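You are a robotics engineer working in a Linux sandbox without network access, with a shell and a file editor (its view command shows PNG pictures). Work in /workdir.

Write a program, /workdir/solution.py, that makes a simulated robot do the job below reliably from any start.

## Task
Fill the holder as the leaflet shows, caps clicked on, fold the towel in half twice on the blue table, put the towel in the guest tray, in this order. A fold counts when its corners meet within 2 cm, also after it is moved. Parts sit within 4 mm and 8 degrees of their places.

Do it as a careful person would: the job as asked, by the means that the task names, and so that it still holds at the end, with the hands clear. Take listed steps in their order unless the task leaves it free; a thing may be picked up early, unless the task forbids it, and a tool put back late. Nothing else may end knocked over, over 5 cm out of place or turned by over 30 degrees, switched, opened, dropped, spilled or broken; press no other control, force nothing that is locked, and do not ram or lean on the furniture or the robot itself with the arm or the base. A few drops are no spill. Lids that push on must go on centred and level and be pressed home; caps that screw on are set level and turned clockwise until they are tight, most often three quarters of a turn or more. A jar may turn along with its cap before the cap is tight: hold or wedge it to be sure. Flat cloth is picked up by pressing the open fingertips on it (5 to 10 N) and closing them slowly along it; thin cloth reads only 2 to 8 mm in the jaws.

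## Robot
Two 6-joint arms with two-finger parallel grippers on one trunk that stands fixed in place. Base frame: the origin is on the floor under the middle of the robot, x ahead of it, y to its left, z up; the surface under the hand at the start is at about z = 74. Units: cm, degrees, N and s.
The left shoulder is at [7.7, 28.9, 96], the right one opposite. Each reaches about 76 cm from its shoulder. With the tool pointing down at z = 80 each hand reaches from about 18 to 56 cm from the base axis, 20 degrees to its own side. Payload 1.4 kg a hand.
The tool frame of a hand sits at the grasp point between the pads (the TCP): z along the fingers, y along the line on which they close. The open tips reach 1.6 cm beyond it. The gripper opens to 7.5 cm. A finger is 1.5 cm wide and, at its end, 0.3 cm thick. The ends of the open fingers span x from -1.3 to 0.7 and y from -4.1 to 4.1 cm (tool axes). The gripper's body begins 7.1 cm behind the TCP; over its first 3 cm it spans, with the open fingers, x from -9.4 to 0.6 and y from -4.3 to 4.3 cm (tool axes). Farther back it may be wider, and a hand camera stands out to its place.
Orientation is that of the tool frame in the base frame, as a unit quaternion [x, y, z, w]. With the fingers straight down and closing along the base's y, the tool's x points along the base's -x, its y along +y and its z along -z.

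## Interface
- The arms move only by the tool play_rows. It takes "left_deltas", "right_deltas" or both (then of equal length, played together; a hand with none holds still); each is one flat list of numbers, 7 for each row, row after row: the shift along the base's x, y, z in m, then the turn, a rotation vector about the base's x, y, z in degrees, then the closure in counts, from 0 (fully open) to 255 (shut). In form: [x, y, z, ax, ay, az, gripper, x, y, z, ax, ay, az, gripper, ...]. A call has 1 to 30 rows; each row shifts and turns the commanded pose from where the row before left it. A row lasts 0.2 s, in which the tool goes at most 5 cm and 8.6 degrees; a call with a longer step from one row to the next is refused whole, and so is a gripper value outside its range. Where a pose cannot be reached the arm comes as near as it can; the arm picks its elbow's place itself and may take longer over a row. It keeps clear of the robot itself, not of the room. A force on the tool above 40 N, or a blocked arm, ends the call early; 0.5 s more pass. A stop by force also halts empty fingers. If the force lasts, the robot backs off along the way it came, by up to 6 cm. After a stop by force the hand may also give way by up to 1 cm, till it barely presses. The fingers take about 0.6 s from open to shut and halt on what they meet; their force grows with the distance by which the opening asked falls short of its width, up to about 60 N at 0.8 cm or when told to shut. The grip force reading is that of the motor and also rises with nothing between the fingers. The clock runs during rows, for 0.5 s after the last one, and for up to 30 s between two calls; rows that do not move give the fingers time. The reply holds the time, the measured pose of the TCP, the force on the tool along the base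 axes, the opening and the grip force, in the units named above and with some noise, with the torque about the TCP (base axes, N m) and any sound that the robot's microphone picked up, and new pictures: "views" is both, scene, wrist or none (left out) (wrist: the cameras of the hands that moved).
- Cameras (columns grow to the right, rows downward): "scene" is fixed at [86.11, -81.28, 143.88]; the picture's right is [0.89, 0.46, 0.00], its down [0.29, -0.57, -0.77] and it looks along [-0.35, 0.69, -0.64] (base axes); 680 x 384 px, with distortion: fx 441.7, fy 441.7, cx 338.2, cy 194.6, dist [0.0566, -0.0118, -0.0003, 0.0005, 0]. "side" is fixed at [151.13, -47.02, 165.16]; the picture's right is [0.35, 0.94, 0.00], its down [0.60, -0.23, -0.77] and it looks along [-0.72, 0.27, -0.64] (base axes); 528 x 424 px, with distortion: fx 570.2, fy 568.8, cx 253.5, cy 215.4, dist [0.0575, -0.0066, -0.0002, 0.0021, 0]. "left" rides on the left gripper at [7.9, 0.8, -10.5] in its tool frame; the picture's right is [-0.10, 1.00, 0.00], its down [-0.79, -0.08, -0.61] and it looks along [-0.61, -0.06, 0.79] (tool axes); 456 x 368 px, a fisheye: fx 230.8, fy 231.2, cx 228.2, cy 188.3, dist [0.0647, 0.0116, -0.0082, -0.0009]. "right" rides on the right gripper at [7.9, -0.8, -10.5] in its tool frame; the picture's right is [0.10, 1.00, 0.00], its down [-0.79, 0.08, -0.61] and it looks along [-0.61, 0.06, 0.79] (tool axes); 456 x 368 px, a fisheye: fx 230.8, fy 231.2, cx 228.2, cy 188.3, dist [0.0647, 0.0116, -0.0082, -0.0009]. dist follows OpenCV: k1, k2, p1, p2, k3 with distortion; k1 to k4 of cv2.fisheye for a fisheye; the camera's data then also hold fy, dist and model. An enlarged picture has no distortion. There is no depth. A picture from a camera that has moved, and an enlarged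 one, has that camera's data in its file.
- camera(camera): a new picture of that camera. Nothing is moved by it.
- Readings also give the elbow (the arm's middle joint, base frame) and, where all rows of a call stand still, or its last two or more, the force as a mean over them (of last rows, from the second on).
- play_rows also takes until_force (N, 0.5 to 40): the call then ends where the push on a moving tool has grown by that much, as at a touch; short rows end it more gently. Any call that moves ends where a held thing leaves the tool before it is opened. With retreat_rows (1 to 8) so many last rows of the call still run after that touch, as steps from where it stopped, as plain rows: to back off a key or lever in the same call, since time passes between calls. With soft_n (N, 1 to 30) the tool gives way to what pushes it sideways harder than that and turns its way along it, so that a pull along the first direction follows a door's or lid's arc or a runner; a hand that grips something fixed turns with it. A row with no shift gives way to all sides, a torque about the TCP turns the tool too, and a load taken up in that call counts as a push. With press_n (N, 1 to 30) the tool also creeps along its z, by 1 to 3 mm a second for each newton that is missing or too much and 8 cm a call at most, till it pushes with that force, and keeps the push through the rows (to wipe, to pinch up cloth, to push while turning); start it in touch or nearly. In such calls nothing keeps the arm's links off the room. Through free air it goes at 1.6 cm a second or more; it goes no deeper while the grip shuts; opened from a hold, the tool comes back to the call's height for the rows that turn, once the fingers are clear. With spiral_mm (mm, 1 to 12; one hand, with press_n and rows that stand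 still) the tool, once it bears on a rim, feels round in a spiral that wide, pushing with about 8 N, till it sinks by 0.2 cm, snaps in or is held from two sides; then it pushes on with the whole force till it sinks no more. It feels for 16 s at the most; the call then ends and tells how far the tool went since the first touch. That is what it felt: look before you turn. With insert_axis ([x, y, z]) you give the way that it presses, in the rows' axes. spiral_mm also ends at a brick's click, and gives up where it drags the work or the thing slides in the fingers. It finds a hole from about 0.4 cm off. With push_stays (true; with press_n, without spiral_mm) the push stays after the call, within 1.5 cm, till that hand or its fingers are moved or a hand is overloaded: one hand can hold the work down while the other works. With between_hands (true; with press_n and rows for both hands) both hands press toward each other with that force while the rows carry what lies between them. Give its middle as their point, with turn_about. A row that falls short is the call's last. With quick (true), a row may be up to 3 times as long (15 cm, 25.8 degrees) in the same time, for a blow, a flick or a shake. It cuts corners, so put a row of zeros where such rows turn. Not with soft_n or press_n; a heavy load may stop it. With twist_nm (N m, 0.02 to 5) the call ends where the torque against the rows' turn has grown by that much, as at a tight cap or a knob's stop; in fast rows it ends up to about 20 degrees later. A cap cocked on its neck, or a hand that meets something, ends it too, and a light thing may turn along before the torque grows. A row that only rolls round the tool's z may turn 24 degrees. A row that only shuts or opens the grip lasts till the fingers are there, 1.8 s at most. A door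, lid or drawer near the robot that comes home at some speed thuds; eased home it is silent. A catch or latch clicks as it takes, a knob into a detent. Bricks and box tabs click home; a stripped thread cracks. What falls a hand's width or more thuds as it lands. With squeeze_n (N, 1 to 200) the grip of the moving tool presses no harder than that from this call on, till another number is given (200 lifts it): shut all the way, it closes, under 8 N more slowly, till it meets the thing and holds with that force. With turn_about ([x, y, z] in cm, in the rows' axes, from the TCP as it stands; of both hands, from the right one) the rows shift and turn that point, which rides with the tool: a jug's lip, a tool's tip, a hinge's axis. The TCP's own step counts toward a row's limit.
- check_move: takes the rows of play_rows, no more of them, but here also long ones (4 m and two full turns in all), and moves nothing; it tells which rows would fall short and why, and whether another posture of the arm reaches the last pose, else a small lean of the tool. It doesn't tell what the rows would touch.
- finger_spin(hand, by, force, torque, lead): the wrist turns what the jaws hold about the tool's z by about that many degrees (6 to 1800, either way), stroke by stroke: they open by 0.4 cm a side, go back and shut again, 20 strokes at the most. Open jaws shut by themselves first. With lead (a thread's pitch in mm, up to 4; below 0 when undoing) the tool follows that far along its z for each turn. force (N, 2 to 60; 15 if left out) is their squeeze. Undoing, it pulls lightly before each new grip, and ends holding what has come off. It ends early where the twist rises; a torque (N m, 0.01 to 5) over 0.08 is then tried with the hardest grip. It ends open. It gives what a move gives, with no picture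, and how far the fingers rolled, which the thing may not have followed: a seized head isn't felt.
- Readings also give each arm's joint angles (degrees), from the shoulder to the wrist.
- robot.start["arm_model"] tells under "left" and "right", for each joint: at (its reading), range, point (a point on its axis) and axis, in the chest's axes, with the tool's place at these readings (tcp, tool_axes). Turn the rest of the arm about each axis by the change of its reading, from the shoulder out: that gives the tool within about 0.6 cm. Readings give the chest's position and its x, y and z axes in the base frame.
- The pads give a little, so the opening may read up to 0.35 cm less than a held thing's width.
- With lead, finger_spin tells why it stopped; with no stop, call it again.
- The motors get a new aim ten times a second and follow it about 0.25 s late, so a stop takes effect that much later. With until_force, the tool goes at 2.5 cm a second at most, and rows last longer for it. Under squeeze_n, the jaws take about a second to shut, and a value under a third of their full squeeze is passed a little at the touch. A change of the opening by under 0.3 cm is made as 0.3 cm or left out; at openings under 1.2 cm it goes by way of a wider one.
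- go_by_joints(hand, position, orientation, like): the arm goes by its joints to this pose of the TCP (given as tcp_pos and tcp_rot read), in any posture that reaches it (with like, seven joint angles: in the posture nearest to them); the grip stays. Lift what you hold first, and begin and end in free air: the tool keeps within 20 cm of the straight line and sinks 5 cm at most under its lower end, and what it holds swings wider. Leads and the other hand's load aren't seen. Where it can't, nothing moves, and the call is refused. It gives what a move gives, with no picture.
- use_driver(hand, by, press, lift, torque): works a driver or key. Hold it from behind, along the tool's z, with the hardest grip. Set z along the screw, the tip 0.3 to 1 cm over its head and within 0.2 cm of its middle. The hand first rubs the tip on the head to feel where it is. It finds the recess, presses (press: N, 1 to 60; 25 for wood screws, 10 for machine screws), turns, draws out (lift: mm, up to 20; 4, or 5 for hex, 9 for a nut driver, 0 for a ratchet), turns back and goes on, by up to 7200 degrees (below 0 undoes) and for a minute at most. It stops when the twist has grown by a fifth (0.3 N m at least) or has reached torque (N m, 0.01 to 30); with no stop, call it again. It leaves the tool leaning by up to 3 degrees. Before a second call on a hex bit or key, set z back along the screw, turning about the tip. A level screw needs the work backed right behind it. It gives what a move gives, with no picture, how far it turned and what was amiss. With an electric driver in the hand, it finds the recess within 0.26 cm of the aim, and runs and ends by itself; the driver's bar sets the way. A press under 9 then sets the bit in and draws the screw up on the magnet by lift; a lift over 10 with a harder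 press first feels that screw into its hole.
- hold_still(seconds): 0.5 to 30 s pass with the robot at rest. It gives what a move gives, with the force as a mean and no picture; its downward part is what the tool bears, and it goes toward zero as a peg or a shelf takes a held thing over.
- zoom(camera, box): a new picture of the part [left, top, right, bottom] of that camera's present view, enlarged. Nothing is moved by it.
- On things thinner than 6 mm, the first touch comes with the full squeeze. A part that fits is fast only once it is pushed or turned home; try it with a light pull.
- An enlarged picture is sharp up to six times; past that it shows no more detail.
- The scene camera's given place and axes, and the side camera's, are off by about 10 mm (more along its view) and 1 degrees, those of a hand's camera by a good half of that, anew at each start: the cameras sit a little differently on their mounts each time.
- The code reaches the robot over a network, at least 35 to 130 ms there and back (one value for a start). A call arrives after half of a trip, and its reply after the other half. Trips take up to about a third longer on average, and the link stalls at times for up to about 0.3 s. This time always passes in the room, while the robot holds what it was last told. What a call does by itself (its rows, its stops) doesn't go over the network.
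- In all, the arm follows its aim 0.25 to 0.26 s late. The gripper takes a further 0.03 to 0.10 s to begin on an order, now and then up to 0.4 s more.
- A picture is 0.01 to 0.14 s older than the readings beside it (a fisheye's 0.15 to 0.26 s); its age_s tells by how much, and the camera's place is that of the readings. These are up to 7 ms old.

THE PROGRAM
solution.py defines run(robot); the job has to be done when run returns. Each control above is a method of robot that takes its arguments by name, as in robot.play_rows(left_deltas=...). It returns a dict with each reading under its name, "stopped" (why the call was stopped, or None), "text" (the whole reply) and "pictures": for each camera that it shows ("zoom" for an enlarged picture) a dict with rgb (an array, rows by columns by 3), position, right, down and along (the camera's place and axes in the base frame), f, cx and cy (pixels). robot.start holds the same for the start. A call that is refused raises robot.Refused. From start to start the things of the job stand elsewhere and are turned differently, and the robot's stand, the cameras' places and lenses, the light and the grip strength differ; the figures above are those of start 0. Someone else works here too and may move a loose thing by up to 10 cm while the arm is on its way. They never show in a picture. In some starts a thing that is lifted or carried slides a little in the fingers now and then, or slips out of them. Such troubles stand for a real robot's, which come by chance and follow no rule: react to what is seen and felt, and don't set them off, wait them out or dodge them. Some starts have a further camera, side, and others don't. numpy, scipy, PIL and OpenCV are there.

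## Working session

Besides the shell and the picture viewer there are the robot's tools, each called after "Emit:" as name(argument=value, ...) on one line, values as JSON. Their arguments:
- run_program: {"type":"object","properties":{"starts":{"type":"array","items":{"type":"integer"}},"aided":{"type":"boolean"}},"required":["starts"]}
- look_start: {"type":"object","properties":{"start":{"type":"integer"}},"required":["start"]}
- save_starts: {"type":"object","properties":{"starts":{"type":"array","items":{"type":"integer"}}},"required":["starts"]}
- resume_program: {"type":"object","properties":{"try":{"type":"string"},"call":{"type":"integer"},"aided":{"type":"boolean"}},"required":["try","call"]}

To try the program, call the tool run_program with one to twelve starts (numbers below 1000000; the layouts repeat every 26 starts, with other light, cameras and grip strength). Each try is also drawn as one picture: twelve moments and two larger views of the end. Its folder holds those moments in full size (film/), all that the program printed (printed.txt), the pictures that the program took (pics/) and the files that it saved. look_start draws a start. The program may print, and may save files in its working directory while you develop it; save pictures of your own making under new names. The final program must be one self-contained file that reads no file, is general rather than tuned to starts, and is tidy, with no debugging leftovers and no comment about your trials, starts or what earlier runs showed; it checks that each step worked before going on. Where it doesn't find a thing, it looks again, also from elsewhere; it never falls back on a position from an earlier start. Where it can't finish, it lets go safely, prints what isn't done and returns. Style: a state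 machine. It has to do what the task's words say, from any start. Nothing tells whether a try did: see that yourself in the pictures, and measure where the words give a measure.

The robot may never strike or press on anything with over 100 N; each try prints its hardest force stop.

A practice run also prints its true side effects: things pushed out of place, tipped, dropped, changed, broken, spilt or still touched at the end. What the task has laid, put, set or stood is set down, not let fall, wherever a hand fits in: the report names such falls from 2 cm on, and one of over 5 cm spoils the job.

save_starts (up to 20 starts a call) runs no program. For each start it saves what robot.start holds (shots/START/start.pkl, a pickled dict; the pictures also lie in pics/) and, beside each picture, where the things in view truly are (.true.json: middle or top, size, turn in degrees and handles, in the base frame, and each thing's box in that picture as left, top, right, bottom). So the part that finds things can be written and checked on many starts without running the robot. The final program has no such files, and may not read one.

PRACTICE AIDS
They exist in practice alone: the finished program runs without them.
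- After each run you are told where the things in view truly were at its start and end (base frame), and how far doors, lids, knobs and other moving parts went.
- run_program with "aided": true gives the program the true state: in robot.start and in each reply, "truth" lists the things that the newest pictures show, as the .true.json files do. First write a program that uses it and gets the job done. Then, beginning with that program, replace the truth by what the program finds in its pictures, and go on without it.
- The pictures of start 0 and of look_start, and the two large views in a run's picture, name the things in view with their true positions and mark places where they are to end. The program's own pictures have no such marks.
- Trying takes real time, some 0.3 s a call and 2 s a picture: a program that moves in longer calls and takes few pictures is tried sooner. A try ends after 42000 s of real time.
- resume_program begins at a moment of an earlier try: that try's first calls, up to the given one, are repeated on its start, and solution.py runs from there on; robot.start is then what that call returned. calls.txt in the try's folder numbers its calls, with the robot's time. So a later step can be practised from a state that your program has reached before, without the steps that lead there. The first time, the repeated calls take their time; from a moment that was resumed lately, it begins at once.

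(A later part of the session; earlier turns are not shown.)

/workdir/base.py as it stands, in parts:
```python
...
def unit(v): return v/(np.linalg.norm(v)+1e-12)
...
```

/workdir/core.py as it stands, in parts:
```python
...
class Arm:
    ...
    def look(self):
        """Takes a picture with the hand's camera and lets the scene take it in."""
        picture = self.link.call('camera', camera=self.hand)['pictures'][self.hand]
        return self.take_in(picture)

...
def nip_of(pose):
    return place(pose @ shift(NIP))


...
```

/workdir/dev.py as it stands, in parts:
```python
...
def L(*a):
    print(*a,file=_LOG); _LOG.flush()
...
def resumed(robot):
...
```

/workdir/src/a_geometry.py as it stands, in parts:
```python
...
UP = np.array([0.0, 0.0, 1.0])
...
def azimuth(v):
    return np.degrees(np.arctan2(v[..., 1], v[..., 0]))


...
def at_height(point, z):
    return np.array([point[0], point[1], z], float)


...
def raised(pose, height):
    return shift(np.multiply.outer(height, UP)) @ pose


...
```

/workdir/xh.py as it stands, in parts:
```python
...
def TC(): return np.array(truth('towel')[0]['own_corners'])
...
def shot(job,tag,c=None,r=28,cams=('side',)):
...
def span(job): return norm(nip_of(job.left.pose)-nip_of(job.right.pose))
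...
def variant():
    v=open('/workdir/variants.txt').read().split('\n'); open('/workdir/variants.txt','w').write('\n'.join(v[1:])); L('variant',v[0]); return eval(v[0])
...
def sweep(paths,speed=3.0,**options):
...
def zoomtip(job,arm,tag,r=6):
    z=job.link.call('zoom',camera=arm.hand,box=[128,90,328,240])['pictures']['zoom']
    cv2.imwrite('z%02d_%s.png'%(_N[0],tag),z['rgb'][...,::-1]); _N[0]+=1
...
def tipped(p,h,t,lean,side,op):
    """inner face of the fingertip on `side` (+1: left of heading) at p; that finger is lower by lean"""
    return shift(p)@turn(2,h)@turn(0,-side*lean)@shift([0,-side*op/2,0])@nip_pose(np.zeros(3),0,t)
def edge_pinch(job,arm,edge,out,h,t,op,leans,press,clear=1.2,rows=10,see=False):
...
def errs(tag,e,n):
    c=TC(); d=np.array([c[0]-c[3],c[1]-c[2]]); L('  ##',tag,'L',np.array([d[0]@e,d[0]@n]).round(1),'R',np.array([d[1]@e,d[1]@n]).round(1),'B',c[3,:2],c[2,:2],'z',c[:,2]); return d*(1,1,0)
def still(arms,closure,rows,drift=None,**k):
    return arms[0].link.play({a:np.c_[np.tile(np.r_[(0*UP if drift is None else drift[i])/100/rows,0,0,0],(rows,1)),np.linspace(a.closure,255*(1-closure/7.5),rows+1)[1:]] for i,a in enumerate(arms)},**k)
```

```bash
cd /workdir && cat src/b_vision.py
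```

```text
# ---------------------------------------------------------------------------------------------
# Pictures
# ---------------------------------------------------------------------------------------------

GREEN, ORANGE, BLUE, PINK, PURPLE, WHITE, TABLE, YELLOW, BROWN, OTHER, DARK, UNSEEN = range(12)
BOTTLES = (GREEN, ORANGE, BLUE, PINK, PURPLE)
CAP = WHITE
NAMES = ('shampoo', 'hair oil', 'body wash', 'lotion', 'talc', 'cap')

# Each colour is a segment in the plane of log(R/G) and log(B/G), counted from the table's blue.
PALETTE = ((GREEN, (-0.20, -0.50), (-0.65, -0.68)), (GREEN, (-0.25, -0.35), (-0.55, -0.60)),
           (ORANGE, (0.66, -0.80), (0.85, -1.45)), (BLUE, (-0.33, 0.20), (-0.65, 0.33)),
           (PINK, (0.60, -0.04), (0.85, 0.05)), (PURPLE, (0.45, 0.27), (0.62, 0.46)),
           (WHITE, (0.19, -0.20), (0.27, -0.33)), (TABLE, (-0.06, 0.03), (0.04, -0.04)),
           (YELLOW, (0.39, -0.75), (0.50, -1.60)), (BROWN, (0.52, -0.36), (0.58, -0.66)),
           (OTHER, (0.30, -0.48), (0.34, -0.56)))
RING_COLOURS = ((GREEN, TABLE), (ORANGE, BROWN), (BLUE, TABLE), (PINK, PURPLE), (PURPLE, PINK, TABLE))

# Round things as (radius, height) from their foot.
BODY = ((1.45, 0.0), (1.6, 0.2), (1.6, 5.6), (1.28, 6.2))
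NECK = ((0.72, 6.2), (0.72, 7.0), (0.57, 7.2))
SHAKER = ((1.45, 0.0), (1.6, 0.2), (1.6, 6.2), (1.5, 6.6))
LID = ((1.25, 0.0), (1.25, 1.55), (1.1, 1.7))
RING = ((2.2, 0.0),)
CIRCLE = level(np.arange(0.0, 360.0, 10.0))


def colour_table():
    chroma = grid(*[(np.arange(256) - 128) / 64] * 2)
    distance = np.full((len(chroma), DARK), 9.0)
    for colour, start, end in PALETTE:
        along = np.subtract(end, start)
        share = np.clip((chroma - start) @ along / (along @ along), 0, 1)
        distance[:, colour] = np.minimum(distance[:, colour], norm(chroma - start - share[:, None] * along))
    return distance.argmin(1).astype(np.uint8).reshape(256, 256)


COLOUR_TABLE = colour_table()


class View:
    """A picture with its lens, its camera's pose and a colour label for each pixel."""

    def __init__(self, picture, blue=None):
        u, _, vt = np.linalg.svd(np.c_[picture['right'], picture['down'], picture['along']])
        self.given = shift(picture['position'])
        self.given[:3, :3] = u @ vt
        self.pose = self.given
        self.focal = np.array([picture['f'], picture.get('fy', picture['f'])], float)
        self.centre = np.array([picture['cx'], picture['cy']], float)
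        self.fisheye = picture.get('model') == 'fisheye'
        self.k = np.zeros(5) if picture.get('dist') is None else np.array(picture['dist'], float)
        self.image = cv2.GaussianBlur(picture['rgb'].astype(np.float32), (0, 0), 0.7)
        self.size = np.array(self.image.shape[1::-1])
        logs, light = np.log(self.image + 4), self.image.max(-1)
        chroma = logs[..., ::2] - logs[..., 1:2]
        self.blue = self.table_blue(chroma[::3, ::3].reshape(-1, 2), light[::3, ::3].ravel(), blue)
        index = np.clip((chroma - self.blue[:2]) * 64 + 128.5, 0, 255).astype(np.uint8)
        self.labels = COLOUR_TABLE[index[..., 0], index[..., 1]]
        dull = np.isin(self.labels, (WHITE, OTHER))
        dark = (light < self.blue[2] * np.where(dull, 0.62, 0.22)).astype(np.uint8)
        thick = cv2.morphologyEx(dark, cv2.MORPH_OPEN, np.ones((4, 4), np.uint8)) & dark
        if self.fisheye:
            # A small dark patch on its own is the shaded side of something white, not a part of the robot.
            _, patches, stats, _ = cv2.connectedComponentsWithStats(dark)
            small = (stats[:, 4] < 1000) & (np.bincount(patches.ravel(), thick.ravel()) > 0)
            dark[small[patches] & (self.labels == WHITE) & (light > 0.2 * self.blue[2])] = 0
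        self.labels[dark > 0] = OTHER
        self.labels[thick & dark > 0] = DARK

    @staticmethod
    def table_blue(chroma, light, known):
        """Chroma and brightness of the table in this picture: the reference for all colours."""
        guess = np.array([-0.21, 0.18, 105.0]) if known is None else known
        near = (norm(chroma - guess[:2]) < (0.2 if known is None else 0.06)) & (light > 40)
        if near.mean() < (0.03 if known is None else 0.08):
            return guess
        for _ in range(5):
            middle = np.median(chroma[near], 0)
            near = (norm(chroma - middle) < 0.09) & (light > 40)
        return np.r_[middle, np.median(light[near])]

    @property
    def eye(self):
        return self.pose[:3, 3]

    def scale(self, point):
        """Pixels to the cm at that point."""
        return self.focal[0] / norm(point - self.eye)

    def project(self, points):
        local = (np.asarray(points, float) - self.eye) @ self.pose[:3, :3]
        k, side = self.k, local[..., :2]
        if self.fisheye:
            radius = norm(side) + 1e-9
            angle = np.minimum(np.arctan2(radius, local[..., 2]), 1.5)
            xy = side * (angle * np.polyval(np.r_[k[::-1], 1], angle ** 2) / radius)[..., None]
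        else:
            xy = self.distort(np.clip(side / np.maximum(local[..., 2:], 1e-3), -9, 9))
        return xy * self.focal + self.centre

    def distort(self, xy):
        k, square = self.k, np.minimum((xy ** 2).sum(-1, keepdims=True), 2)
        radial = 1 + square * (k[0] + square * (k[1] + square * k[4]))
        return xy * (radial + 2 * (xy @ k[[3, 2]])[..., None]) + square * k[[3, 2]]

    def bearing(self, pixels):
        """Unit vectors in the camera's own axes."""
        seen = (np.asarray(pixels, float) - self.centre) / self.focal
        if self.fisheye:
            radius = angle = norm(seen)[..., None] + 1e-9
            for _ in range(8):
                angle = radius / np.polyval(np.r_[self.k[::-1], 1], angle ** 2)
            return np.concatenate([seen / radius * np.sin(angle), np.cos(angle)], -1)
        xy = seen
        for _ in range(6):
            xy = xy + seen - self.distort(xy)
        return unit(np.concatenate([xy, np.ones_like(xy[..., :1])], -1))

    def ray(self, pixels):
        return self.bearing(pixels) @ self.pose[:3, :3].T

    def on_plane(self, pixels, z):
        ray = self.ray(pixels)
        return self.eye + ray * (z - self.eye[2]) / ray[..., 2:]

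    @staticmethod
    def sample(image, pixels, fill=0, blend=cv2.INTER_LINEAR):
        flat = np.asarray(pixels, np.float32).reshape(-1, 2)
        rows = np.resize(flat, (len(flat) // 512 + 1, 512, 2))
        values = cv2.remap(image, rows, None, blend, borderMode=cv2.BORDER_CONSTANT, borderValue=(fill,) * 3)
        return values.reshape(-1, *image.shape[2:])[:len(flat)].reshape(np.shape(pixels)[:-1] + image.shape[2:])

    def label(self, pixels):
        return self.sample(self.labels, pixels, UNSEEN, cv2.INTER_NEAREST)

    def label_at(self, points):
        return self.label(self.project(points))

    def hull(self, points):
        return cv2.convexHull(self.project(points).astype(np.float32))[:, 0]


def solid(profile):
    return np.concatenate([CIRCLE * radius + height * UP for radius, height in profile])


def shape_of(kind):
    """Parts of a thing, each as profile, colours and the height under which it is ignored."""
    if kind == CAP:
        return [(LID, (WHITE,), -1)]
    if kind == PURPLE:
        return [(SHAKER, (PURPLE, WHITE), -1)]
    return [(BODY, (kind, WHITE) + (BROWN,) * (kind == ORANGE), -1), (NECK, (WHITE,), -1)]


def middle_of(kind):
    return UP * (0.85 if kind == CAP else 3.3)


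def width_of(kind):
    return 2.5 if kind == CAP else 3.2


def resting(kind, foot, heading=0.0, attitude=0.0):
    """The pose of a thing over this point, tipped toward the heading by the attitude (0: it stands)."""
    middle, angle = middle_of(kind), np.radians(attitude)
    height = middle[2] * abs(np.cos(angle)) + width_of(kind) / 2 * abs(np.sin(angle))
    return raised(shift(foot), height) @ turn(2, heading) @ turn(1, attitude) @ shift(-middle)


def hulls_of(view, shape, pose):
    return [view.hull(carry(pose, solid(profile))) for profile, _, _ in shape]


def inside(polygon, pixels, margin=0.0):
    """Which pixels lie in a convex polygon that has been grown by the margin."""
    sides = np.roll(polygon, -1, 0) - polygon
    outward = unit(np.c_[sides[:, 1], -sides[:, 0]])
    return ((pixels[:, None] - polygon) * outward).sum(-1).max(1) < margin


def silhouette(view, profile, pose, count):
    """Evenly spread points on a part's outline, in its own axes, and their normals in the picture."""
    points = solid(profile)
    pixels = view.project(carry(pose, points))
    start = cv2.convexHull(pixels.astype(np.float32), returnPoints=False)[:, 0]
    end = np.roll(start, -1)
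    sides = pixels[end] - pixels[start]
    way = np.r_[0, np.cumsum(norm(sides) + 1e-9)]
    steps = (np.arange(count) + 0.5) / count * way[-1]
    k = np.searchsorted(way, steps) - 1
    share = ((steps - way[k]) / (way[k + 1] - way[k]))[:, None]
    return points[start[k]] * (1 - share) + points[end[k]] * share, unit(np.c_[sides[k, 1], -sides[k, 0]])


def find_edges(view, pixels, normals, reach, colours):
    """How far along each normal the given colours end, and how clear that edge is (0 to 1)."""
    step = max(0.5, reach / 14)
    width = max(2, round(2.5 / step))
    count = int(reach / step) + width + 3
    way = np.arange(-count, count + 1) * step
    lines = pixels[:, None] + normals[:, None] * way[:, None]
    labels = view.label(lines)
    kernel = np.r_[np.ones(width), 0, -np.ones(width)] / width
    drop, plain = (ndimage.correlate1d(np.isin(labels, some).astype(float), kernel, axis=1, mode='nearest')
                   * (abs(way) <= reach) for some in (colours, colours[:1]))
    drop = np.where(drop.max(1, keepdims=True) > 0.7, drop, np.maximum(drop, plain))
    hidden = ndimage.correlate1d((labels >= DARK).astype(float), np.maximum(-kernel, 0), axis=1, mode='nearest')
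    best = (drop * (1 - 0.4 * (way / reach) ** 2)).argmax(1)
    slope = norm(np.gradient(view.sample(view.image, lines), axis=1))
    offset = way[best]
    for _ in range(3):
        weight = slope ** 2 * np.exp(-0.5 * ((way - offset[:, None]) / max(1.5, step * 1.2)) ** 2) + 1e-9
        offset = weight @ way / weight.sum(1)
    row = np.arange(len(pixels))
    return offset, np.clip((drop[row, best] - 0.4) / 0.4, 0, 1) * (hidden[row, best] < 0.6)


def trace(view, shape, pose, reach, covers):
    """A thing's visible outline: its points, their normals, the measured pixels and their weights."""
    hulls, found = hulls_of(view, shape, pose), []
    for index, (profile, colours, floor) in enumerate(shape):
        points, normals = silhouette(view, profile, pose, 24 if index else 48)
        pixels = view.project(carry(pose, points))
        keep = points[:, 2] > floor
        for hull in list(covers) + hulls[index + 1:]:
            keep &= ~inside(hull, pixels, 1.5)
        if keep.any():
            offset, weight = find_edges(view, pixels[keep], normals[keep], reach, colours)
            found.append((points[keep], normals[keep], pixels[keep] + normals[keep] * offset[:, None], weight))
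    return [np.concatenate(column) for column in zip(*found)]


def fit_outline(view, shape, pose, freedom, reach, covers=()):
    """Moves a thing within the given freedoms (steps of one sigma) till its outline fits the picture.

    Gives the pose, the share of the outline that fits, and the sum of the normals' outer products.
    """
    freedom = np.asarray(freedom, float)
    scale = view.scale(place(pose))
    amounts, nudges = np.zeros(len(freedom)), np.eye(len(freedom)) * 1e-3
    for pixels_off in (max(reach * scale, 3), max(reach * scale / 2.5, 2.5), max(0.12 * scale, 2)):
        outline = trace(view, shape, stepped(pose, amounts @ freedom), pixels_off, covers)
        if not outline or outline[3].sum() < 4:
            return pose, 0.0, np.zeros((2, 2))
        points, normals, measured, clear = outline
        misses = [((view.project(carry(stepped(pose, (amounts + nudge) @ freedom), points)) - measured)
                   * normals).sum(1) for nudge in np.vstack([0 * amounts, nudges])]
        slopes, change = (np.array(misses[1:]) - misses[0]).T / 1e-3, 0 * amounts
        for widen in (3, 2, 1, 1, 1, 1):
            miss = misses[0] + slopes @ change
            weight = clear / (1 + (miss / (widen * max(pixels_off / 3, 0.8))) ** 2) ** 2
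            normal = slopes.T @ (slopes * weight[:, None]) + np.eye(len(amounts))
            change = -np.linalg.solve(normal, amounts + slopes.T @ (weight * misses[0]))
        amounts = amounts + change
    good = clear * (abs(misses[0] + slopes @ change) < max(1.1, 0.09 * scale))
    return stepped(pose, amounts @ freedom), good.sum() / max(len(good), 24), (normals * good[:, None]).T @ normals


def spot(view, shape, pose, reach, covers=()):
    """Fits an outline by sliding it across the line of sight; a thing that lies is turned as well."""
    sight = unit(place(pose) - view.eye)
    across = unit(np.cross(sight, view.pose[:3, 1]))
    freedom = np.c_[5 * np.array([across, np.cross(sight, across)]), np.zeros((2, 3))]
    if abs(pose[2, 2]) < 0.5:
        freedom = np.r_[freedom, [[0, 0, 0, 0, 0, 15]]]
    return fit_outline(view, shape, pose, freedom, reach, covers)


def end_vote(view, kind, pose):
    """Looks at the end that faces the camera: 1 if it suits this pose, -1 if it is the other end, else 0.

    The foot of a cap shows its dark bore, the top of the shaker its six holes.
    """
    top = (view.eye - place(pose)) @ pose[:3, 2] > 0
    centre = middle_of(kind) * 2 * top
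    sight = view.eye - carry(pose, centre)
    sharpness = unit(sight) @ pose[:3, 2] * (1 if top else -1) * view.focal[0] / norm(sight)
    pixels = view.project(carry(pose, CIRCLE * np.array([0.4, 0.68, 0.8, 1.05])[:, None, None] + centre))
    if kind not in (CAP, PURPLE) or sharpness < (4 if kind == CAP else 6) or np.mean(view.label(pixels[3]) == kind) < 0.9:
        return 0
    light = np.log(view.sample(view.image, pixels).sum(-1) + 9)
    if kind == CAP:
        bore = np.median(light[3]) - np.median(light[0])
        marked = int(bore > 0.28) - int(abs(bore) < 0.1)
        return -marked if top else marked
    holes = abs(np.fft.rfft(light[1:3])[:, 6]).max() / 18
    marked = int(holes > 0.035) - int(holes < 0.02)
    return marked if top else -marked


def best_match(view, kind, pose, reach):
    """Slides a thing's mask over the labels near its pose: the best pose and its score."""
    scale = view.scale(place(pose))
    hulls = hulls_of(view, shape_of(kind), pose)
    corners, zoom = np.concatenate(hulls), min(1, 5 / scale)
    rim = max(2, round(0.5 * scale * zoom))
    origin = corners.min(0) - (rim + 1) / zoom
    size = np.ceil((corners.max(0) - origin) * zoom + rim + 2).astype(int)
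    if size.max() > 200 or size.min() < 5:
        return pose, -1.0
    masks = [cv2.fillConvexPoly(np.zeros(size[::-1], np.uint8), np.round((hull - origin) * zoom * 16).astype(np.int32),
                                1, shift=4) for hull in hulls]
    whole = np.max(masks, 0)
    inner = cv2.dilate(whole, np.ones((3, 3), np.uint8)) if rim > 2 else whole
    around = cv2.dilate(whole, cv2.getStructuringElement(cv2.MORPH_ELLIPSE, (2 * rim + 1,) * 2)) > inner
    span = int(reach * scale * zoom) + 1
    window = np.stack(np.meshgrid(np.arange(-span, size[0] + span), np.arange(-span, size[1] + span)), -1)
    labels = view.label(window / zoom + origin)

    def cover(mask, values):
        table = np.array([values.get(colour, 0) for colour in range(UNSEEN + 1)], np.float32)
        return cv2.matchTemplate(table[labels], mask.astype(np.float32), cv2.TM_CCORR) / max(mask.sum(), 1)

    if kind == CAP:
        nearby = {WHITE: 1.2, YELLOW: 0.8, OTHER: 0.6, BROWN: 0.4, DARK: 0.3, UNSEEN: 0.3}
        score = cover(whole, {WHITE: 1}) - cover(around, {**dict.fromkeys(BOTTLES, 0.2), **nearby})
    else:
        body = masks[0] > masks[1] if len(masks) > 1 else whole
        shades = {kind: 1, WHITE: 0.8, DARK: 0.3, OTHER: 0.3, BROWN: 0.9 * (kind == ORANGE)}
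        score = (np.minimum(cover(body, {kind: 2.5, BROWN: shades[BROWN]}), cover(body, shades))
                 - cover(around, {kind: 1.2, WHITE: 0.45, OTHER: 0.25, BROWN: 0.4}))
        if len(masks) > 1:
            score -= 0.25 * (1 - cover(masks[1], {WHITE: 1, OTHER: 0.7}))
    row, column = np.unravel_index(score.argmax(), score.shape)
    middle = carry(pose, middle_of(kind))
    moved = view.on_plane(view.project(middle) + np.array([column - span, row - span]) / zoom, middle[2])
    return shift(moved - middle) @ pose, float(score[row, column])


class Sighting:
    """A thing found in a picture, refined from a rough pose with the score of its mask."""

    def __init__(self, view, kind, pose, score):
        self.kind, self.height = kind, carry(pose, middle_of(kind))[2]
        pose, self.fit, self.spread = spot(view, shape_of(kind), pose, 0.5)
        self.pixel, self.quality = view.project(carry(pose, middle_of(kind))), self.fit * score
        self.heading, self.attitude = (azimuth(pose[:3, 2]), 90) if pose[2, 2] < 0.5 else (0, 0)

    def point(self, view):
        return view.on_plane(self.pixel, self.height)


def detect(view, kind, fallen=False):
    """All things of a kind that stand on the table or, if they may have fallen, lie there."""
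    _, _, stats, centres = cv2.connectedComponentsWithStats((view.labels == kind).astype(np.uint8))
    found, reach = [], 1.2 if kind == CAP else 3
    for area, centre in zip(stats[1:, 4], centres[1:]):
        if area < 8 or view.ray(centre)[2] > -0.12:
            continue
        point = view.on_plane(centre, TABLE_Z + middle_of(kind)[2])
        if norm(point[:2] - (25, 0)) > 85 or not 1.5 < area / view.scale(point) ** 2 < (14 if kind == CAP else 70):
            continue
        matches = [best_match(view, kind, shift(at_height(point, TABLE_Z)), reach)]
        if fallen and view.scale(point) * width_of(kind) > (16 if kind == CAP else 12):
            foot = at_height(view.on_plane(centre, TABLE_Z + width_of(kind) / 2), TABLE_Z)
            lying = [best_match(view, kind, resting(kind, foot, heading, 90), reach) for heading in range(0, 360, 15)]
            matches += sorted(lying, key=lambda match: -match[1])[:4]
        sightings = [Sighting(view, kind, pose, score) for pose, score in matches if score > (0.3 if fallen else 0.42)]
        found += [sighting for sighting in sightings if sighting.fit > 0.4]
    found.sort(key=lambda sighting: sighting.attitude / 900 - sighting.quality)
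    apart = 2 if kind == CAP else 4
    return [sighting for index, sighting in enumerate(found)
            if all(norm(sighting.point(view) - better.point(view)) > apart for better in found[:index])]


def match_plan(views, z, template, centre, reach, yaws, cell=0.5):
    """Searches for a flat pattern at height z. Gives x, y, yaw and the score of the best place.

    The template lists groups of points, each with the worth of the colours that may show there.
    """
    margin = int(max(norm(points).max() for points, _ in template) / cell) + 2
    count = 2 * int(reach / cell) + 1
    axis = (np.arange(count + 2 * margin) - margin - count // 2) * cell
    cells = grid(axis + centre[0], axis + centre[1], [z])
    labels = np.array([view.label_at(cells) for view in views])
    seen = np.maximum((labels < DARK).sum(0), 1)
    maps = []
    for _, values in template:
        table = np.array([values.get(colour, 0) for colour in range(UNSEEN + 1)], np.float32)
        maps.append((table[labels].sum(0) / seen).astype(np.float32).reshape(len(axis), -1))
    best = np.array([0, 0, 0, -np.inf])
    for yaw in yaws:
        score = np.zeros((count, count), np.float32)
        for (points, _), worth in zip(template, maps):
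            steps = np.round(points @ turn(2, yaw)[:2, :2].T / cell).astype(int) + margin
            score += sum(worth[i:i + count, j:j + count] for i, j in steps) / len(points)
        score = cv2.GaussianBlur(score, (3, 3), 0.6)
        i, j = np.unravel_index(score.argmax(), score.shape)
        if score[i, j] > best[3]:
            best = np.array([centre[0] + axis[i + margin], centre[1] + axis[j + margin], yaw, score[i, j]])
    return best[:3], best[3]


def fingertip(lights, guess, reach=34, fine=4):
    """The pixel of the very end of a finger: it is what stays dark in all pictures of its camera."""
    left, top = int(guess[0]) - reach, int(guess[1]) - reach
    patches = np.array([light[top:top + 3 * reach, left:left + 2 * reach] for light in lights])
    brightest, light = (cv2.resize(patch, None, fx=fine, fy=fine, interpolation=cv2.INTER_CUBIC)
                        for patch in (patches.max(0), patches.mean(0)))
    _, blobs = cv2.connectedComponents((brightest < 0.65).astype(np.uint8))
    sizes = np.bincount(blobs[-1], minlength=2)[1:]
    finger = blobs == sizes.argmax() + 1
    row = finger.any(1).argmax()
    if not sizes.any() or row < 5 * fine or finger[row:row + 6 * fine].sum() > 45 * fine ** 2:
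        return None
    column = int(np.flatnonzero(finger[row]).mean())
    corner = np.array([max(0, column - 7 * fine), row - 4 * fine])
    window = np.s_[corner[1]:row + 7 * fine, corner[0]:column + 7 * fine]
    near = cv2.dilate(finger.astype(np.uint8), np.ones((4 * fine + 1,) * 2, np.uint8))[window] > 0
    light = light[window]
    rows, columns = np.nonzero(near & (light < (np.median(light[~near]) + np.median(light[finger[window]])) / 2))
    end = rows <= rows.min() + 2 * fine
    tip = rows.min() + np.searchsorted(np.cumsum(np.bincount(rows[end] - rows.min())), fine * fine)
    return (corner + [columns[end].mean() + 0.5, tip + 0.5]) / fine - 0.5 + [left, top]
```

```bash
cd /workdir && cat src/d_scene.py && sed -n 1,75p src/f_holder.py && ls runs/029_start29/snap runs/029_start29 | head -60
```

```text
# ---------------------------------------------------------------------------------------------
# The scene: what stands where
# ---------------------------------------------------------------------------------------------

HOLDER_HALF = np.array([14.3, 3.0])
HOLDER_TOP = TABLE_Z + 2.4
SEAT_Z = TABLE_Z + 0.8
HOLES = np.outer(np.arange(-2, 3) * 5.6, [1, 0, 0])
PALE = {WHITE: 1.0, OTHER: 1.0}
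PLATE = np.r_[grid([-13.8, -8.4, -2.8, 2.8, 8.4, 13.8], [-2.4, -1.2, 0, 1.2, 2.4])]
HOLDER_PLAN = [((HOLES[k] + CIRCLE[::3] * 1.9)[:, :2], {**dict.fromkeys(RING_COLOURS[k], 0.05), k: 0.12})
               for k in BOTTLES]
HOLDER_PLAN += [(PLATE, {WHITE: 0.25, OTHER: 0.25, TABLE: -0.15}),
                (np.r_[grid(np.arange(-12, 13, 3), [-5.5, 5.5]), grid([-16.5, 16.5], [-2, 0, 2])],
                 {TABLE: 0.15, YELLOW: 0.1, WHITE: -0.1})]

TRAY_HALF = np.array([10.0, 13.5])
TRAY_TOP = TABLE_Z + 2.8
TRAY_RIM = np.r_[grid([-1, 1], np.linspace(-0.8, 0.8, 7)), grid(np.linspace(-0.8, 0.8, 7), [-1, 1])]
WOOD = {BROWN: 0.5, ORANGE: 0.4, OTHER: 0.15, TABLE: -0.2}
TRAY_PLAN = [(np.r_[TRAY_RIM * (TRAY_HALF - 0.6), TRAY_RIM * (TRAY_HALF - 5)], WOOD),
             (TRAY_RIM * (TRAY_HALF + 0.6), {colour: -worth for colour, worth in WOOD.items()})]
# The leaflet leans back from its foot, which lies along its own x.
LEAFLET_PLAN = [(grid(np.linspace(-19, 19, 14), [1, 2]), {WHITE: 0.3, OTHER: 0.2, TABLE: -0.3}),
                (grid([-19.8, 19.8], [0.6, 1.2]), {WHITE: 0.2, OTHER: 0.15, TABLE: -0.2}),
                (grid(np.linspace(-19, 19, 14), [-0.8]), {TABLE: 0.3}),
                (grid([-22.2, 22.2], [0.6, 1.2]), {TABLE: 0.2})]
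# The table lies on the +y side of its near edge.
EDGE_PLAN = [(grid(np.linspace(-30, 30, 21), [0.7, 2]), {TABLE: 0.5}),
             (grid(np.linspace(-30, 30, 21), [-0.7, -2]), {TABLE: -0.5, WHITE: 0.5, OTHER: 0.5})]


def box_gap(pose, low, high, points):
    """Signed distance of points from a box given in the axes of a pose."""
    local = carry(inverse(pose), points)
    beyond = np.maximum(np.subtract(low, local), np.subtract(local, high))
    return norm(np.maximum(beyond, 0)) + np.minimum(beyond.max(-1), 0)


def post_gap(centre, radius, top, points):
    aside, above = norm(points[..., :2] - centre[:2]) - radius, points[..., 2] - top
    return np.hypot(np.maximum(aside, 0), np.maximum(above, 0)) + np.minimum(np.maximum(aside, above), 0)


def leaflet_gap(pose, points, half_width=21.0):
    before_face = carry(inverse(pose), points) @ [0, -0.9, 0.43]
    return np.maximum(box_gap(pose, (-half_width, 0, -5), (half_width, 19.5, 26.5), points), before_face)


def body_gap(points):
    """Distance of points from the robot's beam, its mast and the feet of its arms."""
    gap = box_gap(np.eye(4), (-9, -43.3, 78), (16.3, 43.3, 86.2), points)
    for centre, radius, top in (((0, 0), 4.5, 200), ((6.5, 30), 5.4, 103), ((6.5, -30), 5.4, 103)):
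        gap = np.minimum(gap, post_gap(np.array(centre), radius, top, points))
    return gap


class Thing:
    """A bottle or a cap that rests on the table or, once seated, stands in the holder."""

    def __init__(self, kind, mark, support, attitude):
        self.kind, self.mark, self.support, self.attitude = kind, mark, support, attitude
        self.seated = self.capped = False
        self.failures = self.checks = self.votes = 0

    @property
    def known(self):
        """Whether it has been seen well enough to be gripped; a fallen cap or shaker must have shown an end."""
        return self.support > 1.2 and (self.votes > 0 or self.attitude != 90 or self.kind not in (CAP, PURPLE))

    @property
    def z(self):
        return SEAT_Z if self.seated else TABLE_Z

    @property
    def local(self):
        """Its pose in the axes of its landmark."""
        return resting(self.kind, UP * self.z, 0, self.attitude)

    @property
    def offset(self):
        """The point of its landmark by which it is followed."""
        return carry(self.local, 6.2 * UP if self.seated else middle_of(self.kind))

    @property
    def size(self):
        """Radius and height of a post that encloses it."""
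        if self.attitude == 90:
            return (1.5, 2.5) if self.kind == CAP else (3.8, 3.2)
        return (1.25, 1.7) if self.kind == CAP else (1.6, 8.0 if self.capped else 7.2)

    @property
    def shape(self):
        if not self.seated:
            return shape_of(self.kind)
        body = (((1.6, 3.8),) + (SHAKER if self.kind == PURPLE else BODY)[2:], (self.kind,), 4.0)
        top = (tuple((r, z + 6.2) for r, z in LID) if self.capped else NECK, (WHITE,), -1)
        return [body] if self.kind == PURPLE else [body, top]


class Scene:
    """Keeps track of the holder, the bottles and the caps in every picture that is taken."""

    def __init__(self):
        self.calibration = Calibration()
        self.things = []
        self.holder_mark = None
        self.holder_support = 0.0
        self.blues = {}
        self.table = self.leaflet = self.tray = None
        self.heap = np.zeros((0, 3))
        self.cells = grid(np.arange(0, 85, 2.5), np.arange(-55, 85, 2.5), [TABLE_Z])
        self.searched = np.zeros(len(self.cells), bool)
        self.last_known = {}

    @property
    def holder(self):
        return self.calibration.landmark(self.holder_mark)

    def hole(self, kind):
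        return at_height(carry(self.holder, HOLES[kind]), SEAT_Z)

    def foot(self, thing):
        return at_height(self.calibration.values[thing.mark], thing.z)

    def heading(self, thing):
        return self.calibration.values[thing.mark][2]

    def pose(self, thing):
        return self.calibration.landmark(thing.mark, 0) @ thing.local

    def loose(self, kind):
        """The things of a kind that rest on the table and have been seen well, best first."""
        things = [thing for thing in self.things if thing.kind == kind and not thing.seated and thing.known]
        return sorted(things, key=lambda thing: -thing.support)[:4 if kind == CAP else 1]

    def seated(self, kind):
        return next((thing for thing in self.things if thing.kind == kind and thing.seated), None)

    def add(self, kind, foot, support, sigma=30.0, heading=0.0, attitude=0):
        if attitude == -90:
            heading, attitude = heading + 180, 90
        self.things.append(Thing(kind, self.calibration.add_landmark(*foot[:2], heading, sigma, 10), support, attitude))
        return self.things[-1]

    def renew(self, thing, foot, sigma):
        thing.mark = self.calibration.add_landmark(*foot[:2], self.heading(thing), sigma, 10)

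    def reverse(self, thing):
        """The thing's ends have been mistaken for each other."""
        if thing.attitude == 90:
            thing.mark = self.calibration.add_landmark(*self.foot(thing)[:2], self.heading(thing) + 180, 0.3, 8)
        else:
            thing.attitude = 180 - thing.attitude
        thing.votes = 1

    def renew_holder(self, plan=None, sigma=0.25):
        """From now on the holder, with all that is in it, may stand a little (or quite) elsewhere."""
        old = self.holder
        plan = self.calibration.values[self.holder_mark] if plan is None else plan
        self.holder_mark = self.calibration.add_landmark(*plan, sigma, 4 * sigma)
        for thing in self.things:
            if thing.seated:
                self.renew(thing, carry(self.holder @ inverse(old), self.foot(thing)), sigma)

    def fixture_gap(self, points):
        """Distance from the holder, the tray and the leaflet; an unseen leaflet is taken to be wide and near."""
        if self.holder_mark is None:
            return np.full(np.shape(points)[:-1], 99.0)
        gap = box_gap(self.holder, np.r_[-HOLDER_HALF, -5], np.r_[HOLDER_HALF, 2.4], points)
        if self.tray is not None:
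            gap = np.minimum(gap, box_gap(self.tray, np.r_[-TRAY_HALF, -5], np.r_[TRAY_HALF, 2.8], points))
        if self.leaflet is not None:
            gap = np.minimum(gap, leaflet_gap(self.leaflet, points))
        return gap

    def gap(self, points, skip=()):
        """Distance of points from everything on the table but the towel."""
        gap = self.fixture_gap(points)
        if self.leaflet is None and self.holder_mark is not None:
            gap = np.minimum(gap, leaflet_gap(self.holder @ shift([0, 4, 0]), points, 36.0))
        for thing in self.things:
            if thing not in skip and thing.support > 0.45:
                radius, height = thing.size
                gap = np.minimum(gap, post_gap(self.foot(thing), radius, thing.z + height, points))
        return gap

    def heap_gap(self, points):
        """Distance of points from the crumpled towel."""
        if not len(self.heap):
            return np.full(np.shape(points)[:-1], 99.0)
        return cKDTree(self.heap).query(points, distance_upper_bound=8)[0].clip(0, 8) - 0.8

    def inset(self, points):
        """How far points lie in from the table's near edge."""
        return carry(inverse(self.table), points)[..., 1]

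    def find_fixtures(self, views):
        """Finds the table's near edge, the leaflet, the tray and the crumpled towel in these pictures."""
        for view in views:
            self.calibration.aim(view)
        holder, yaw = self.holder, self.calibration.values[self.holder_mark][2]
        plan, score = match_plan(views, TABLE_Z, EDGE_PLAN, carry(holder, [0, -32, 0]), 10, yaw + np.arange(-30, 31, 1.5))
        if score > 0.6:
            self.table = flat_pose(*plan)
        plan, score = match_plan(views, TABLE_Z, LEAFLET_PLAN, carry(holder, [0, 12, 0]), 20, yaw + np.arange(-20, 21, 2))
        if score > 0.55:
            self.leaflet = flat_pose(*plan)
        self.find_tray(views, carry(holder, [25, -10, 0]), 30)
        cells = carry(holder, grid(np.arange(-40, 40, 1.5), np.arange(-36, 12, 1.5), np.arange(0.5, 9, 1.5)))
        labels = np.array([view.label_at(cells) for view in views])
        seen, yellow = (labels < DARK).sum(0), (labels == YELLOW).sum(0)
        self.heap = cells[(yellow >= np.maximum(2, 0.6 * seen)) & ((labels == TABLE).sum(0) <= 0.08 * seen)]

    def find_tray(self, views, around, reach):
        plan, _ = match_plan(views, TRAY_TOP, TRAY_PLAN, around, reach, np.arange(-90, 90, 5), 0.8)
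        plan, score = match_plan(views, TRAY_TOP, TRAY_PLAN, plan, 2, plan[2] + np.arange(-5, 6), 0.3)
        if score > 0.3:
            self.tray = flat_pose(*plan)
        return score > 0.3

    def view(self, camera, picture, angles=None):
        view = View(picture, self.blues.get(camera))
        self.blues.setdefault(camera, view.blue)
        self.calibration.add_shot(camera, view, angles)
        return view

    def observe(self, view, covers=()):
        """Takes in a picture. The covers are outlines of what the hands hold."""
        sightings = [sighting for kind in BOTTLES + (CAP,) for sighting in detect(view, kind, kind in self.last_known)
                     if not any(inside(hull, sighting.pixel[None], 2)[0] for hull in covers)]
        self.lock_on(view, sightings)
        seen = self.track(view, covers)
        if self.holder_mark is None or self.holder_gone(view):
            self.search_holder(view)
        for thing in seen:
            if thing.votes < 0 and not thing.seated:
                self.reverse(thing)
        self.forget_missing(view, seen)
        self.add_new(view, sightings)
        if view.camera in HANDS:
            near = norm(self.cells - view.eye) < 42
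            self.searched |= near & (view.label_at(self.cells) == TABLE) & (view.label_at(self.cells + UP) == TABLE)
        return seen

    def lose(self, thing, point):
        """A thing is no longer where it was; the table round that place has to be searched anew."""
        if thing in self.things:
            self.things.remove(thing)
        self.last_known[thing.kind] = at_height(point, TABLE_Z)
        self.searched &= norm(self.cells - self.last_known[thing.kind]) > 22

    def place_to_search(self, kind):
        """A doubtful sighting of a missing thing, else the nearest part of the table not yet seen bare."""
        for thing in self.things:
            if thing.kind == kind and not thing.seated and not thing.known and thing.checks < 1 + 2 * thing.support:
                thing.checks += 1
                return self.foot(thing) + middle_of(kind)
        usual = carry(self.holder, [-18, -16, 0])
        cells = self.cells + UP
        free = ~self.searched & (self.inset(cells) > 1) & (self.gap(cells) > 1) & (self.heap_gap(cells) > 0.5)
        free &= (carry(inverse(self.holder), cells)[:, 1] < 25) & (body_gap(cells + 7 * UP) > -4)
        if not free.any():
            return None
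        crowd = np.array([len(near) for near in cKDTree(cells[free]).query_ball_point(cells[free], 6)])
        best = cells[free][np.argmin(norm(cells[free] - self.last_known.get(kind, usual)) - 0.5 * crowd)]
        self.searched |= norm(cells - best) < 4
        return best

    def sigma(self, view, mark, offset):
        return np.sqrt(np.trace(self.calibration.doubt(view, mark, offset)))

    def candidates(self, view, sighting):
        """The known things that a sighting could be."""
        ray, matches = view.ray(sighting.pixel), []
        for thing in self.things:
            if thing.kind == sighting.kind and thing.attitude % 180 == sighting.attitude:
                line = carry(self.pose(thing), middle_of(thing.kind)) - view.eye
                miss = line - ray * norm(line)
                doubt = self.calibration.doubt(view, thing.mark, thing.offset) + 0.3 ** 2 * np.eye(3)
                if miss @ np.linalg.solve(doubt, miss) < 14:
                    matches.append(thing)
        return matches

    def lock_on(self, view, sightings):
        """While the camera's pose is in doubt, bottles, holder and caps settle it roughly in turn."""
        calibration, count = self.calibration, len(self.calibration.bearings)
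        for kinds in (BOTTLES, (), (CAP,)):
            before = len(calibration.bearings)
            for sighting in sightings:
                matches = self.candidates(view, sighting) if sighting.kind in kinds else []
                for thing in matches if len(matches) == 1 else []:
                    if not thing.seated and self.sigma(view, thing.mark, thing.offset) > 0.25:
                        spread = 3 * sighting.quality * np.eye(2)
                        calibration.add_bearing(view, thing.mark, thing.offset, sighting.point(view), spread)
            if not kinds and self.holder_mark is not None:
                self.lock_on_holder(view)
            if len(calibration.bearings) > before:
                calibration.solve(4)
                calibration.aim(view)
        del calibration.bearings[count:]

    def lock_on_holder(self, view):
        sigma = self.sigma(view, self.holder_mark, UP * HOLDER_TOP)
        if sigma > 0.25:
            x, y, yaw = self.calibration.values[self.holder_mark]
            plan, score = match_plan([view], HOLDER_TOP, HOLDER_PLAN, (x, y), min(2 + 4 * sigma, 12),
                                     yaw + np.arange(-8, 9, 2), 0.35)
            if score > 0.55:
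                for hole in HOLES[::4]:
                    self.calibration.add_bearing(view, self.holder_mark, hole + UP * HOLDER_TOP,
                                                 carry(flat_pose(*plan, HOLDER_TOP), hole), np.eye(2))

    def fit_things(self, view, covers):
        hulls = {thing: hulls_of(view, thing.shape, self.pose(thing))
                 for thing in self.things if thing.support > 1.2}
        fits = []
        for thing in self.things:
            foot = self.foot(thing)
            if view.label_at(at_height(foot, thing.offset[2])) == UNSEEN or norm(foot - view.eye) < 5:
                continue
            nearer = [hull for other in hulls if norm(self.foot(other) - view.eye) < norm(foot - view.eye)
                      for hull in hulls[other]]
            pose, quality, spread = spot(view, thing.shape, self.pose(thing), 0.6, nearer + list(covers))
            firmness = np.linalg.eigvalsh(spread)[0]
            if firmness > 2.5 and quality > (0.3 if thing.seated else 0.36 if firmness > 5.5 else 0.6):
                thing.votes = min(thing.votes + end_vote(view, thing.kind, pose), 2)
                for along in (-2, 2) if thing.attitude == 90 else (0,):
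                    offset = thing.offset + (along, 0, 0)
                    fits.append((thing, offset, carry(pose @ inverse(thing.local), offset), spread))
        if self.holder_mark is not None:
            covers = list(covers) + [hull for parts in hulls.values() for hull in parts]
            for kind in BOTTLES:
                centre = at_height(self.hole(kind), HOLDER_TOP)
                if view.scale(centre) * unit(view.eye - centre)[2] > 2.2:
                    pose, quality, spread = spot(view, [(RING, RING_COLOURS[kind], -1)], shift(centre), 0.6, covers)
                    if quality > 0.65 and np.linalg.eigvalsh(spread)[0] > 3:
                        fits.append((None, HOLES[kind] + UP * HOLDER_TOP, place(pose), spread))
        return fits

    def track(self, view, covers):
        """Fits each known outline where it is expected. What has shifted gets a new landmark."""
        calibration, count = self.calibration, len(self.calibration.bearings)
        fits = [(thing, offset, view.project(point), spread)
                for thing, offset, point, spread in self.fit_things(view, covers)]
        for second_go in (False, True):
            del calibration.bearings[count:]
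            for thing, offset, pixel, spread in fits:
                mark = thing.mark if thing else self.holder_mark
                point = view.eye + view.ray(pixel) * norm(carry(calibration.landmark(mark, 0), offset) - view.eye)
                calibration.add_bearing(view, mark, offset, point, spread)
            calibration.solve()
            calibration.aim(view)
            if second_go or not self.renew_shifted(view, fits):
                break
        seen = list(dict.fromkeys(fit[0] for fit in fits if fit[0]))
        for thing in seen:
            thing.support += 0.8
        self.holder_support += sum(fit[0] is None for fit in fits)
        return seen

    def renew_shifted(self, view, fits):
        rings_off, renewed = [], False
        for thing, offset, pixel, spread in fits:
            point = carry(self.calibration.landmark(thing.mark if thing else self.holder_mark, 0), offset)
            off = norm(view.project(point) - pixel) > 1.5 + 0.22 * view.scale(point)
            if thing is None:
                rings_off.append(off)
            elif thing.seated and norm(self.foot(thing) - self.hole(thing.kind)) > 0.7:
                self.renew(thing, self.hole(thing.kind), 0.2)
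                renewed = True
            elif off and np.linalg.eigvalsh(spread)[0] > 8:
                self.renew(thing, self.foot(thing), 0.25 if thing.seated else 1.0)
                renewed = True
        if sum(rings_off) > max(1, len(rings_off) / 2):
            self.renew_holder(sigma=1.0)
            renewed = True
        return renewed

    def share(self, view, thing, colours):
        """How much of a thing's core shows these colours."""
        core = solid(shape_of(thing.kind)[0][0]) * 0.6 + middle_of(thing.kind) * 0.4
        return np.isin(view.label_at(carry(self.pose(thing), core)), colours).mean()

    def shows(self, view, thing):
        return thing in view.seen or self.share(view, thing, shape_of(thing.kind)[0][1]) > 0.9

    def forget_missing(self, view, seen):
        for thing in list(self.things):
            if thing not in seen and not thing.seated:
                bare = self.share(view, thing, TABLE) > 0.6 and self.sigma(view, thing.mark, thing.offset) < 1.0
                if bare and thing.support > 1.2:
                    self.lose(thing, self.foot(thing))
                elif bare or (thing.support < 1.2 and self.fixture_gap(self.foot(thing) + UP) < 0):
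                    self.things.remove(thing)

    def add_new(self, view, sightings):
        for sighting in sightings:
            kind, point = sighting.kind, sighting.point(view)
            rivals = [thing for thing in self.things if kind in (CAP, thing.kind)
                      and (thing.support > 1.2 or thing.kind != kind or thing.attitude == sighting.attitude)]
            hulls = [hull for thing in rivals for hull in hulls_of(view, thing.shape, self.pose(thing))]
            if self.holder_mark is not None:
                corners = grid(*np.outer(HOLDER_HALF, [-1, 1]), [0, 2.4])
                hulls.append(view.hull(carry(self.holder, corners)))
            if self.candidates(view, sighting) or any(inside(hull, sighting.pixel[None])[0] for hull in hulls):
                continue
            if self.leaflet is not None and leaflet_gap(self.leaflet, np.linspace(point, view.eye, 40)).min() < 0:
                continue
            thing = self.add(kind, point, sighting.quality, 30.0, sighting.heading, sighting.attitude)
            self.calibration.add_bearing(view, thing.mark, thing.offset, point, sighting.spread * sighting.quality)
        self.calibration.solve(1)

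    def holder_gone(self, view):
        labels = view.label(view.project(carry(self.holder, np.c_[PLATE * (1, 0.6), np.full(len(PLATE), 2.4)])))
        return np.sum(labels == TABLE) > 6 and self.sigma(view, self.holder_mark, UP * HOLDER_TOP) < 0.7

    def search_holder(self, view):
        if self.holder_mark is None or self.holder_support < 4:
            plan, _ = match_plan([view], HOLDER_TOP, HOLDER_PLAN, (52, 5), 36, np.arange(-180, 180, 4), 0.5)
        else:
            x, y, yaw = self.calibration.values[self.holder_mark]
            plan, _ = match_plan([view], HOLDER_TOP, HOLDER_PLAN, (x, y), 14, yaw + np.arange(-48, 49, 4), 0.5)
        plan, score = match_plan([view], HOLDER_TOP, HOLDER_PLAN, plan, 1.5, plan[2] + np.arange(-3, 3.5, 1), 0.2)
        if score < 0.6:
            return
        if self.holder_mark is None:
            self.holder_mark = self.calibration.add_landmark(*plan)
        else:
            self.renew_holder(plan, 1.0)
        for hole in HOLES[::4]:
            self.calibration.add_bearing(view, self.holder_mark, hole + UP * HOLDER_TOP,
                                         carry(flat_pose(*plan, HOLDER_TOP), hole), 0.5 * np.eye(2))
        self.calibration.solve()


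# ---------------------------------------------------------------------------------------------
# Looking round, and carrying bottles and caps
# ---------------------------------------------------------------------------------------------

# The fingers' slant against a thing's own axis, and their tilt in the room that the table allows.
SLANTS = (-135, -90, -46, -40, -32, -22, -12, 0, 10, 20, 30, 38, 45, 50, 52.5, 54.5, 60, 65, 90, 135)
TILT_RANGE = (-46, 65)
SWIVELS = np.arange(-105, 106, 15)
CAMERA_ON_TOOL = np.array([7.9, 0, -10.5])
FREE_SIGHT = np.array([-0.26, 0, 0.965])
CAP_SEAT = 6.2
# Where the load is first set on a rim, along and across the hand's heading: a soft wrist slides it ahead.
STARTS = ((-0.22, 0, 0), (-0.22, 0.3, 0), (-0.22, -0.3, 0))


def in_sight(poses, target):
    """Whether the hand's camera sees the target past the robot's body."""
    return body_gap(np.linspace(place(poses @ shift(CAMERA_ON_TOOL)), target, 16, axis=-2)).min(-1) > 0.5


def viewpoints(arm, target, distances=(22, 28, 35)):
    """Free poses, with their joint angles, from which the hand's camera sees the target past the fingers."""
    swivel, tilt, roll, distance = grid([-70, -35, 0, 35, 70], [-30, -15, 0, 20, 40], [-45, 0, 45], distances).T
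    poses = tool_pose(target, arm.heading_to(target) + swivel, tilt, roll)
    poses = poses @ shift(-CAMERA_ON_TOOL - np.outer(distance, FREE_SIGHT))
    angles, slack = arm.reach(poses)
    poses, angles = poses[slack > 4], angles[slack > 4]
    free = (arm.room(angles) > 1.5) & in_sight(poses, target)
    return poses[free], angles[free]


def look_at(arm, target, distances=(22, 28, 35), novelty=1.0, steep=0.0):
    """Looks at a point from a posture that is near at hand yet unlike the earlier ones."""
    poses, angles = viewpoints(arm, target, distances)
    earlier = np.array([shot[1] for shot in arm.calibration.shots[arm.hand]])
    news = norm((angles[:, None] - earlier) * (1.5, 1.5, 1.5, 1, 1, 0.6)).min(1)
    slant = np.degrees(np.arccos(unit(place(poses @ shift(CAMERA_ON_TOOL)) - target)[:, 2]))
    for index in np.argsort(0.3 * norm(angles - arm.angles) - novelty * np.minimum(news, 70) + steep * slant)[:3]:
        try:
            arm.route(angles[index])
        except Trouble:
            continue
        arm.travel(poses[index], FULL_OPENING if arm.load is None else None)
        return arm.look()
    return None


def grasp_on(kind, slant):
    """The tool's pose in a thing's axes: a bottle is held by its far end, a cap with the very tips."""
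    flip = 180.0 * (abs(slant) > 90)
    slant = wrap(slant - flip)
    sine, cosine = np.sin(np.radians(slant)), np.cos(np.radians(slant))
    if kind == CAP:
        height, back = 0.4 + 0.65 * abs(sine) + 1.6 * cosine, 0.9 * sine
    else:
        height, back = np.where(abs(slant) > 47, 4.9, 4.3), 0.55 * sine
    middle = middle_of(kind)
    return shift(middle) @ turn(1, flip) @ tool_pose(np.stack([-back, 0 * back, height], -1) - middle, 0, slant)


def stances(arm, foot, attitude, heading=None):
    """Headings and attitudes under which a thing can be gripped; a thing yet to be laid points away."""
    around = arm.heading_to(foot) + SWIVELS
    if attitude != 90:
        return grid(np.r_[around, 0, 90 * arm.linkage.side], [attitude])
    if heading is None:
        return np.r_[grid(around[abs(SWIVELS) < 80], [90]), grid(around[abs(SWIVELS) > 100], [-90])]
    return np.array([[heading, 90], [heading + 180, -90]])


def grasp_options(arms, kind, foot, margin, skip, attitude=0, heading=None):
    """For each hand and slant, the cheapest stance in which the hand can come down on a thing here."""
    options = {}
    for arm in arms:
        choices = np.array([(slant, *stance) for slant in SLANTS for stance in stances(arm, foot, attitude, heading)
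runs/029_start29:
calls.pkl
calls.txt
film.png
log.txt
m_b.png
m_c.png
my
o00_hang_si.png
o01_taut_si.png
o02_down_si.png
o03_free_si.png
printed.txt
snap
solution.py
start.pkl

runs/029_start29/snap:
282.pkl
```

```bash
cd /workdir && echo 029_start29/snap/282.pkl:305 > resume.txt && cat > x1.py <<'EOF'
def main(robot):
    job,state=resumed(robot); sc=job.scene; arms=job.arms
    V=dict(mode='u',op=3.5,leans=(10,16),press=6,inset=1.6,dirn=1,lead=3,D=12,zend=75.4,lean2=10,rel=3,t=10,short=0); V.update(variant()); globals().update({'_'+k:v for k,v in V.items()})
    c=TC(); e=unit((c[0]-c[1])*(1,1,0)); n=np.cross(e,UP); h=azimuth(n); G=[]; hem=_op-1.2
    for arm,k,s in zip(arms,(0,1),(1,-1)):
        if _mode=='u': out,hh,edge,off=s*e,h,c[k]+_inset*n,(hem,_inset)
        else: out,hh,edge,off=-n,h-90*s,c[k]-s*_inset*e,(_inset,hem)
        side=edge_pinch(job,arm,edge,out,hh,_t,_op,_leans,_press,see=True); G.append((arm,s,hh,side,nip_of(arm.pose)))
    errs('pinched',e,n); H=26-off[1]; n0=2 if _dirn>0 else 24
    def lead_to(pts,leans,speed=3,base=None):
        sweep({arm:np.array([tipped(at_height((p if base is None else base[i])+a*n,74+z),hh,_t,ln,side,0) for (a,z),ln in zip(pts,np.linspace(*leans,len(pts)))]) for i,(arm,s,hh,side,p) in enumerate(G)},speed)
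    lead_to([(1,6),(4,14),(n0,H+3)],(_leans[1],_lean2)); errs('hang',e,n); shot(job,'hang',r=26); L('## span',span(job),'z',nip_of(job.left.pose),nip_of(job.right.pose))
    d=np.array([-1,0,1,2.5,5,8,_D]); x=np.maximum(d+1,0); x=n0+_dirn*(np.maximum(d,0)+_lead*(1-np.exp(-x/2)))
    lead_to(np.c_[x,H-d],(_lean2,_lean2),2); errs('half',e,n); shot(job,'half',r=26)
    for a in arms: a.look()
    c=TC(); e2=unit((c[3]-c[2])*(1,1,0)); base=[c[k]-s*off[0]*e2 for k,s in((3,1),(2,-1))]; R=12.6-off[1]
    th=np.radians([90,70,50,35,20]); lead_to(np.c_[_dirn*(12.6-R*np.cos(th)+_short),(_zend-74)+R*np.sin(th)*0.9],(_lean2,_lean2),2,base); errs('near',e,n)
    for a in arms: a.look()
    c=TC(); base=[c[k]-s*off[0]*e2 for k,s in((3,1),(2,-1))]
    lead_to([(_dirn*(off[1]+_short),_zend-74)],(_lean2,_lean2),1,base); errs('down',e,n); shot(job,'down',r=26)
    L('## nips',[(nip_of(a.pose)-b-_dirn*off[1]*n).round(1) for a,b in zip(arms,base)])
    for a in arms: zoomtip(job,a,'down')
    still(arms,_rel,5); errs('open',e,n)
    sweep({a:[raised(a.pose,4),raised(a.pose,9)] for a in arms},1.5); errs('free',e,n); shot(job,'free',r=26)
    for a in arms: a.look()
EOF
./go1 "dict()" 029_start29 305; printf "dict()\ndict(mode='n',inset=3,lean2=5)\n" > variants.txt
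```

```text
KeyError: 'left_tcp_pos'
```

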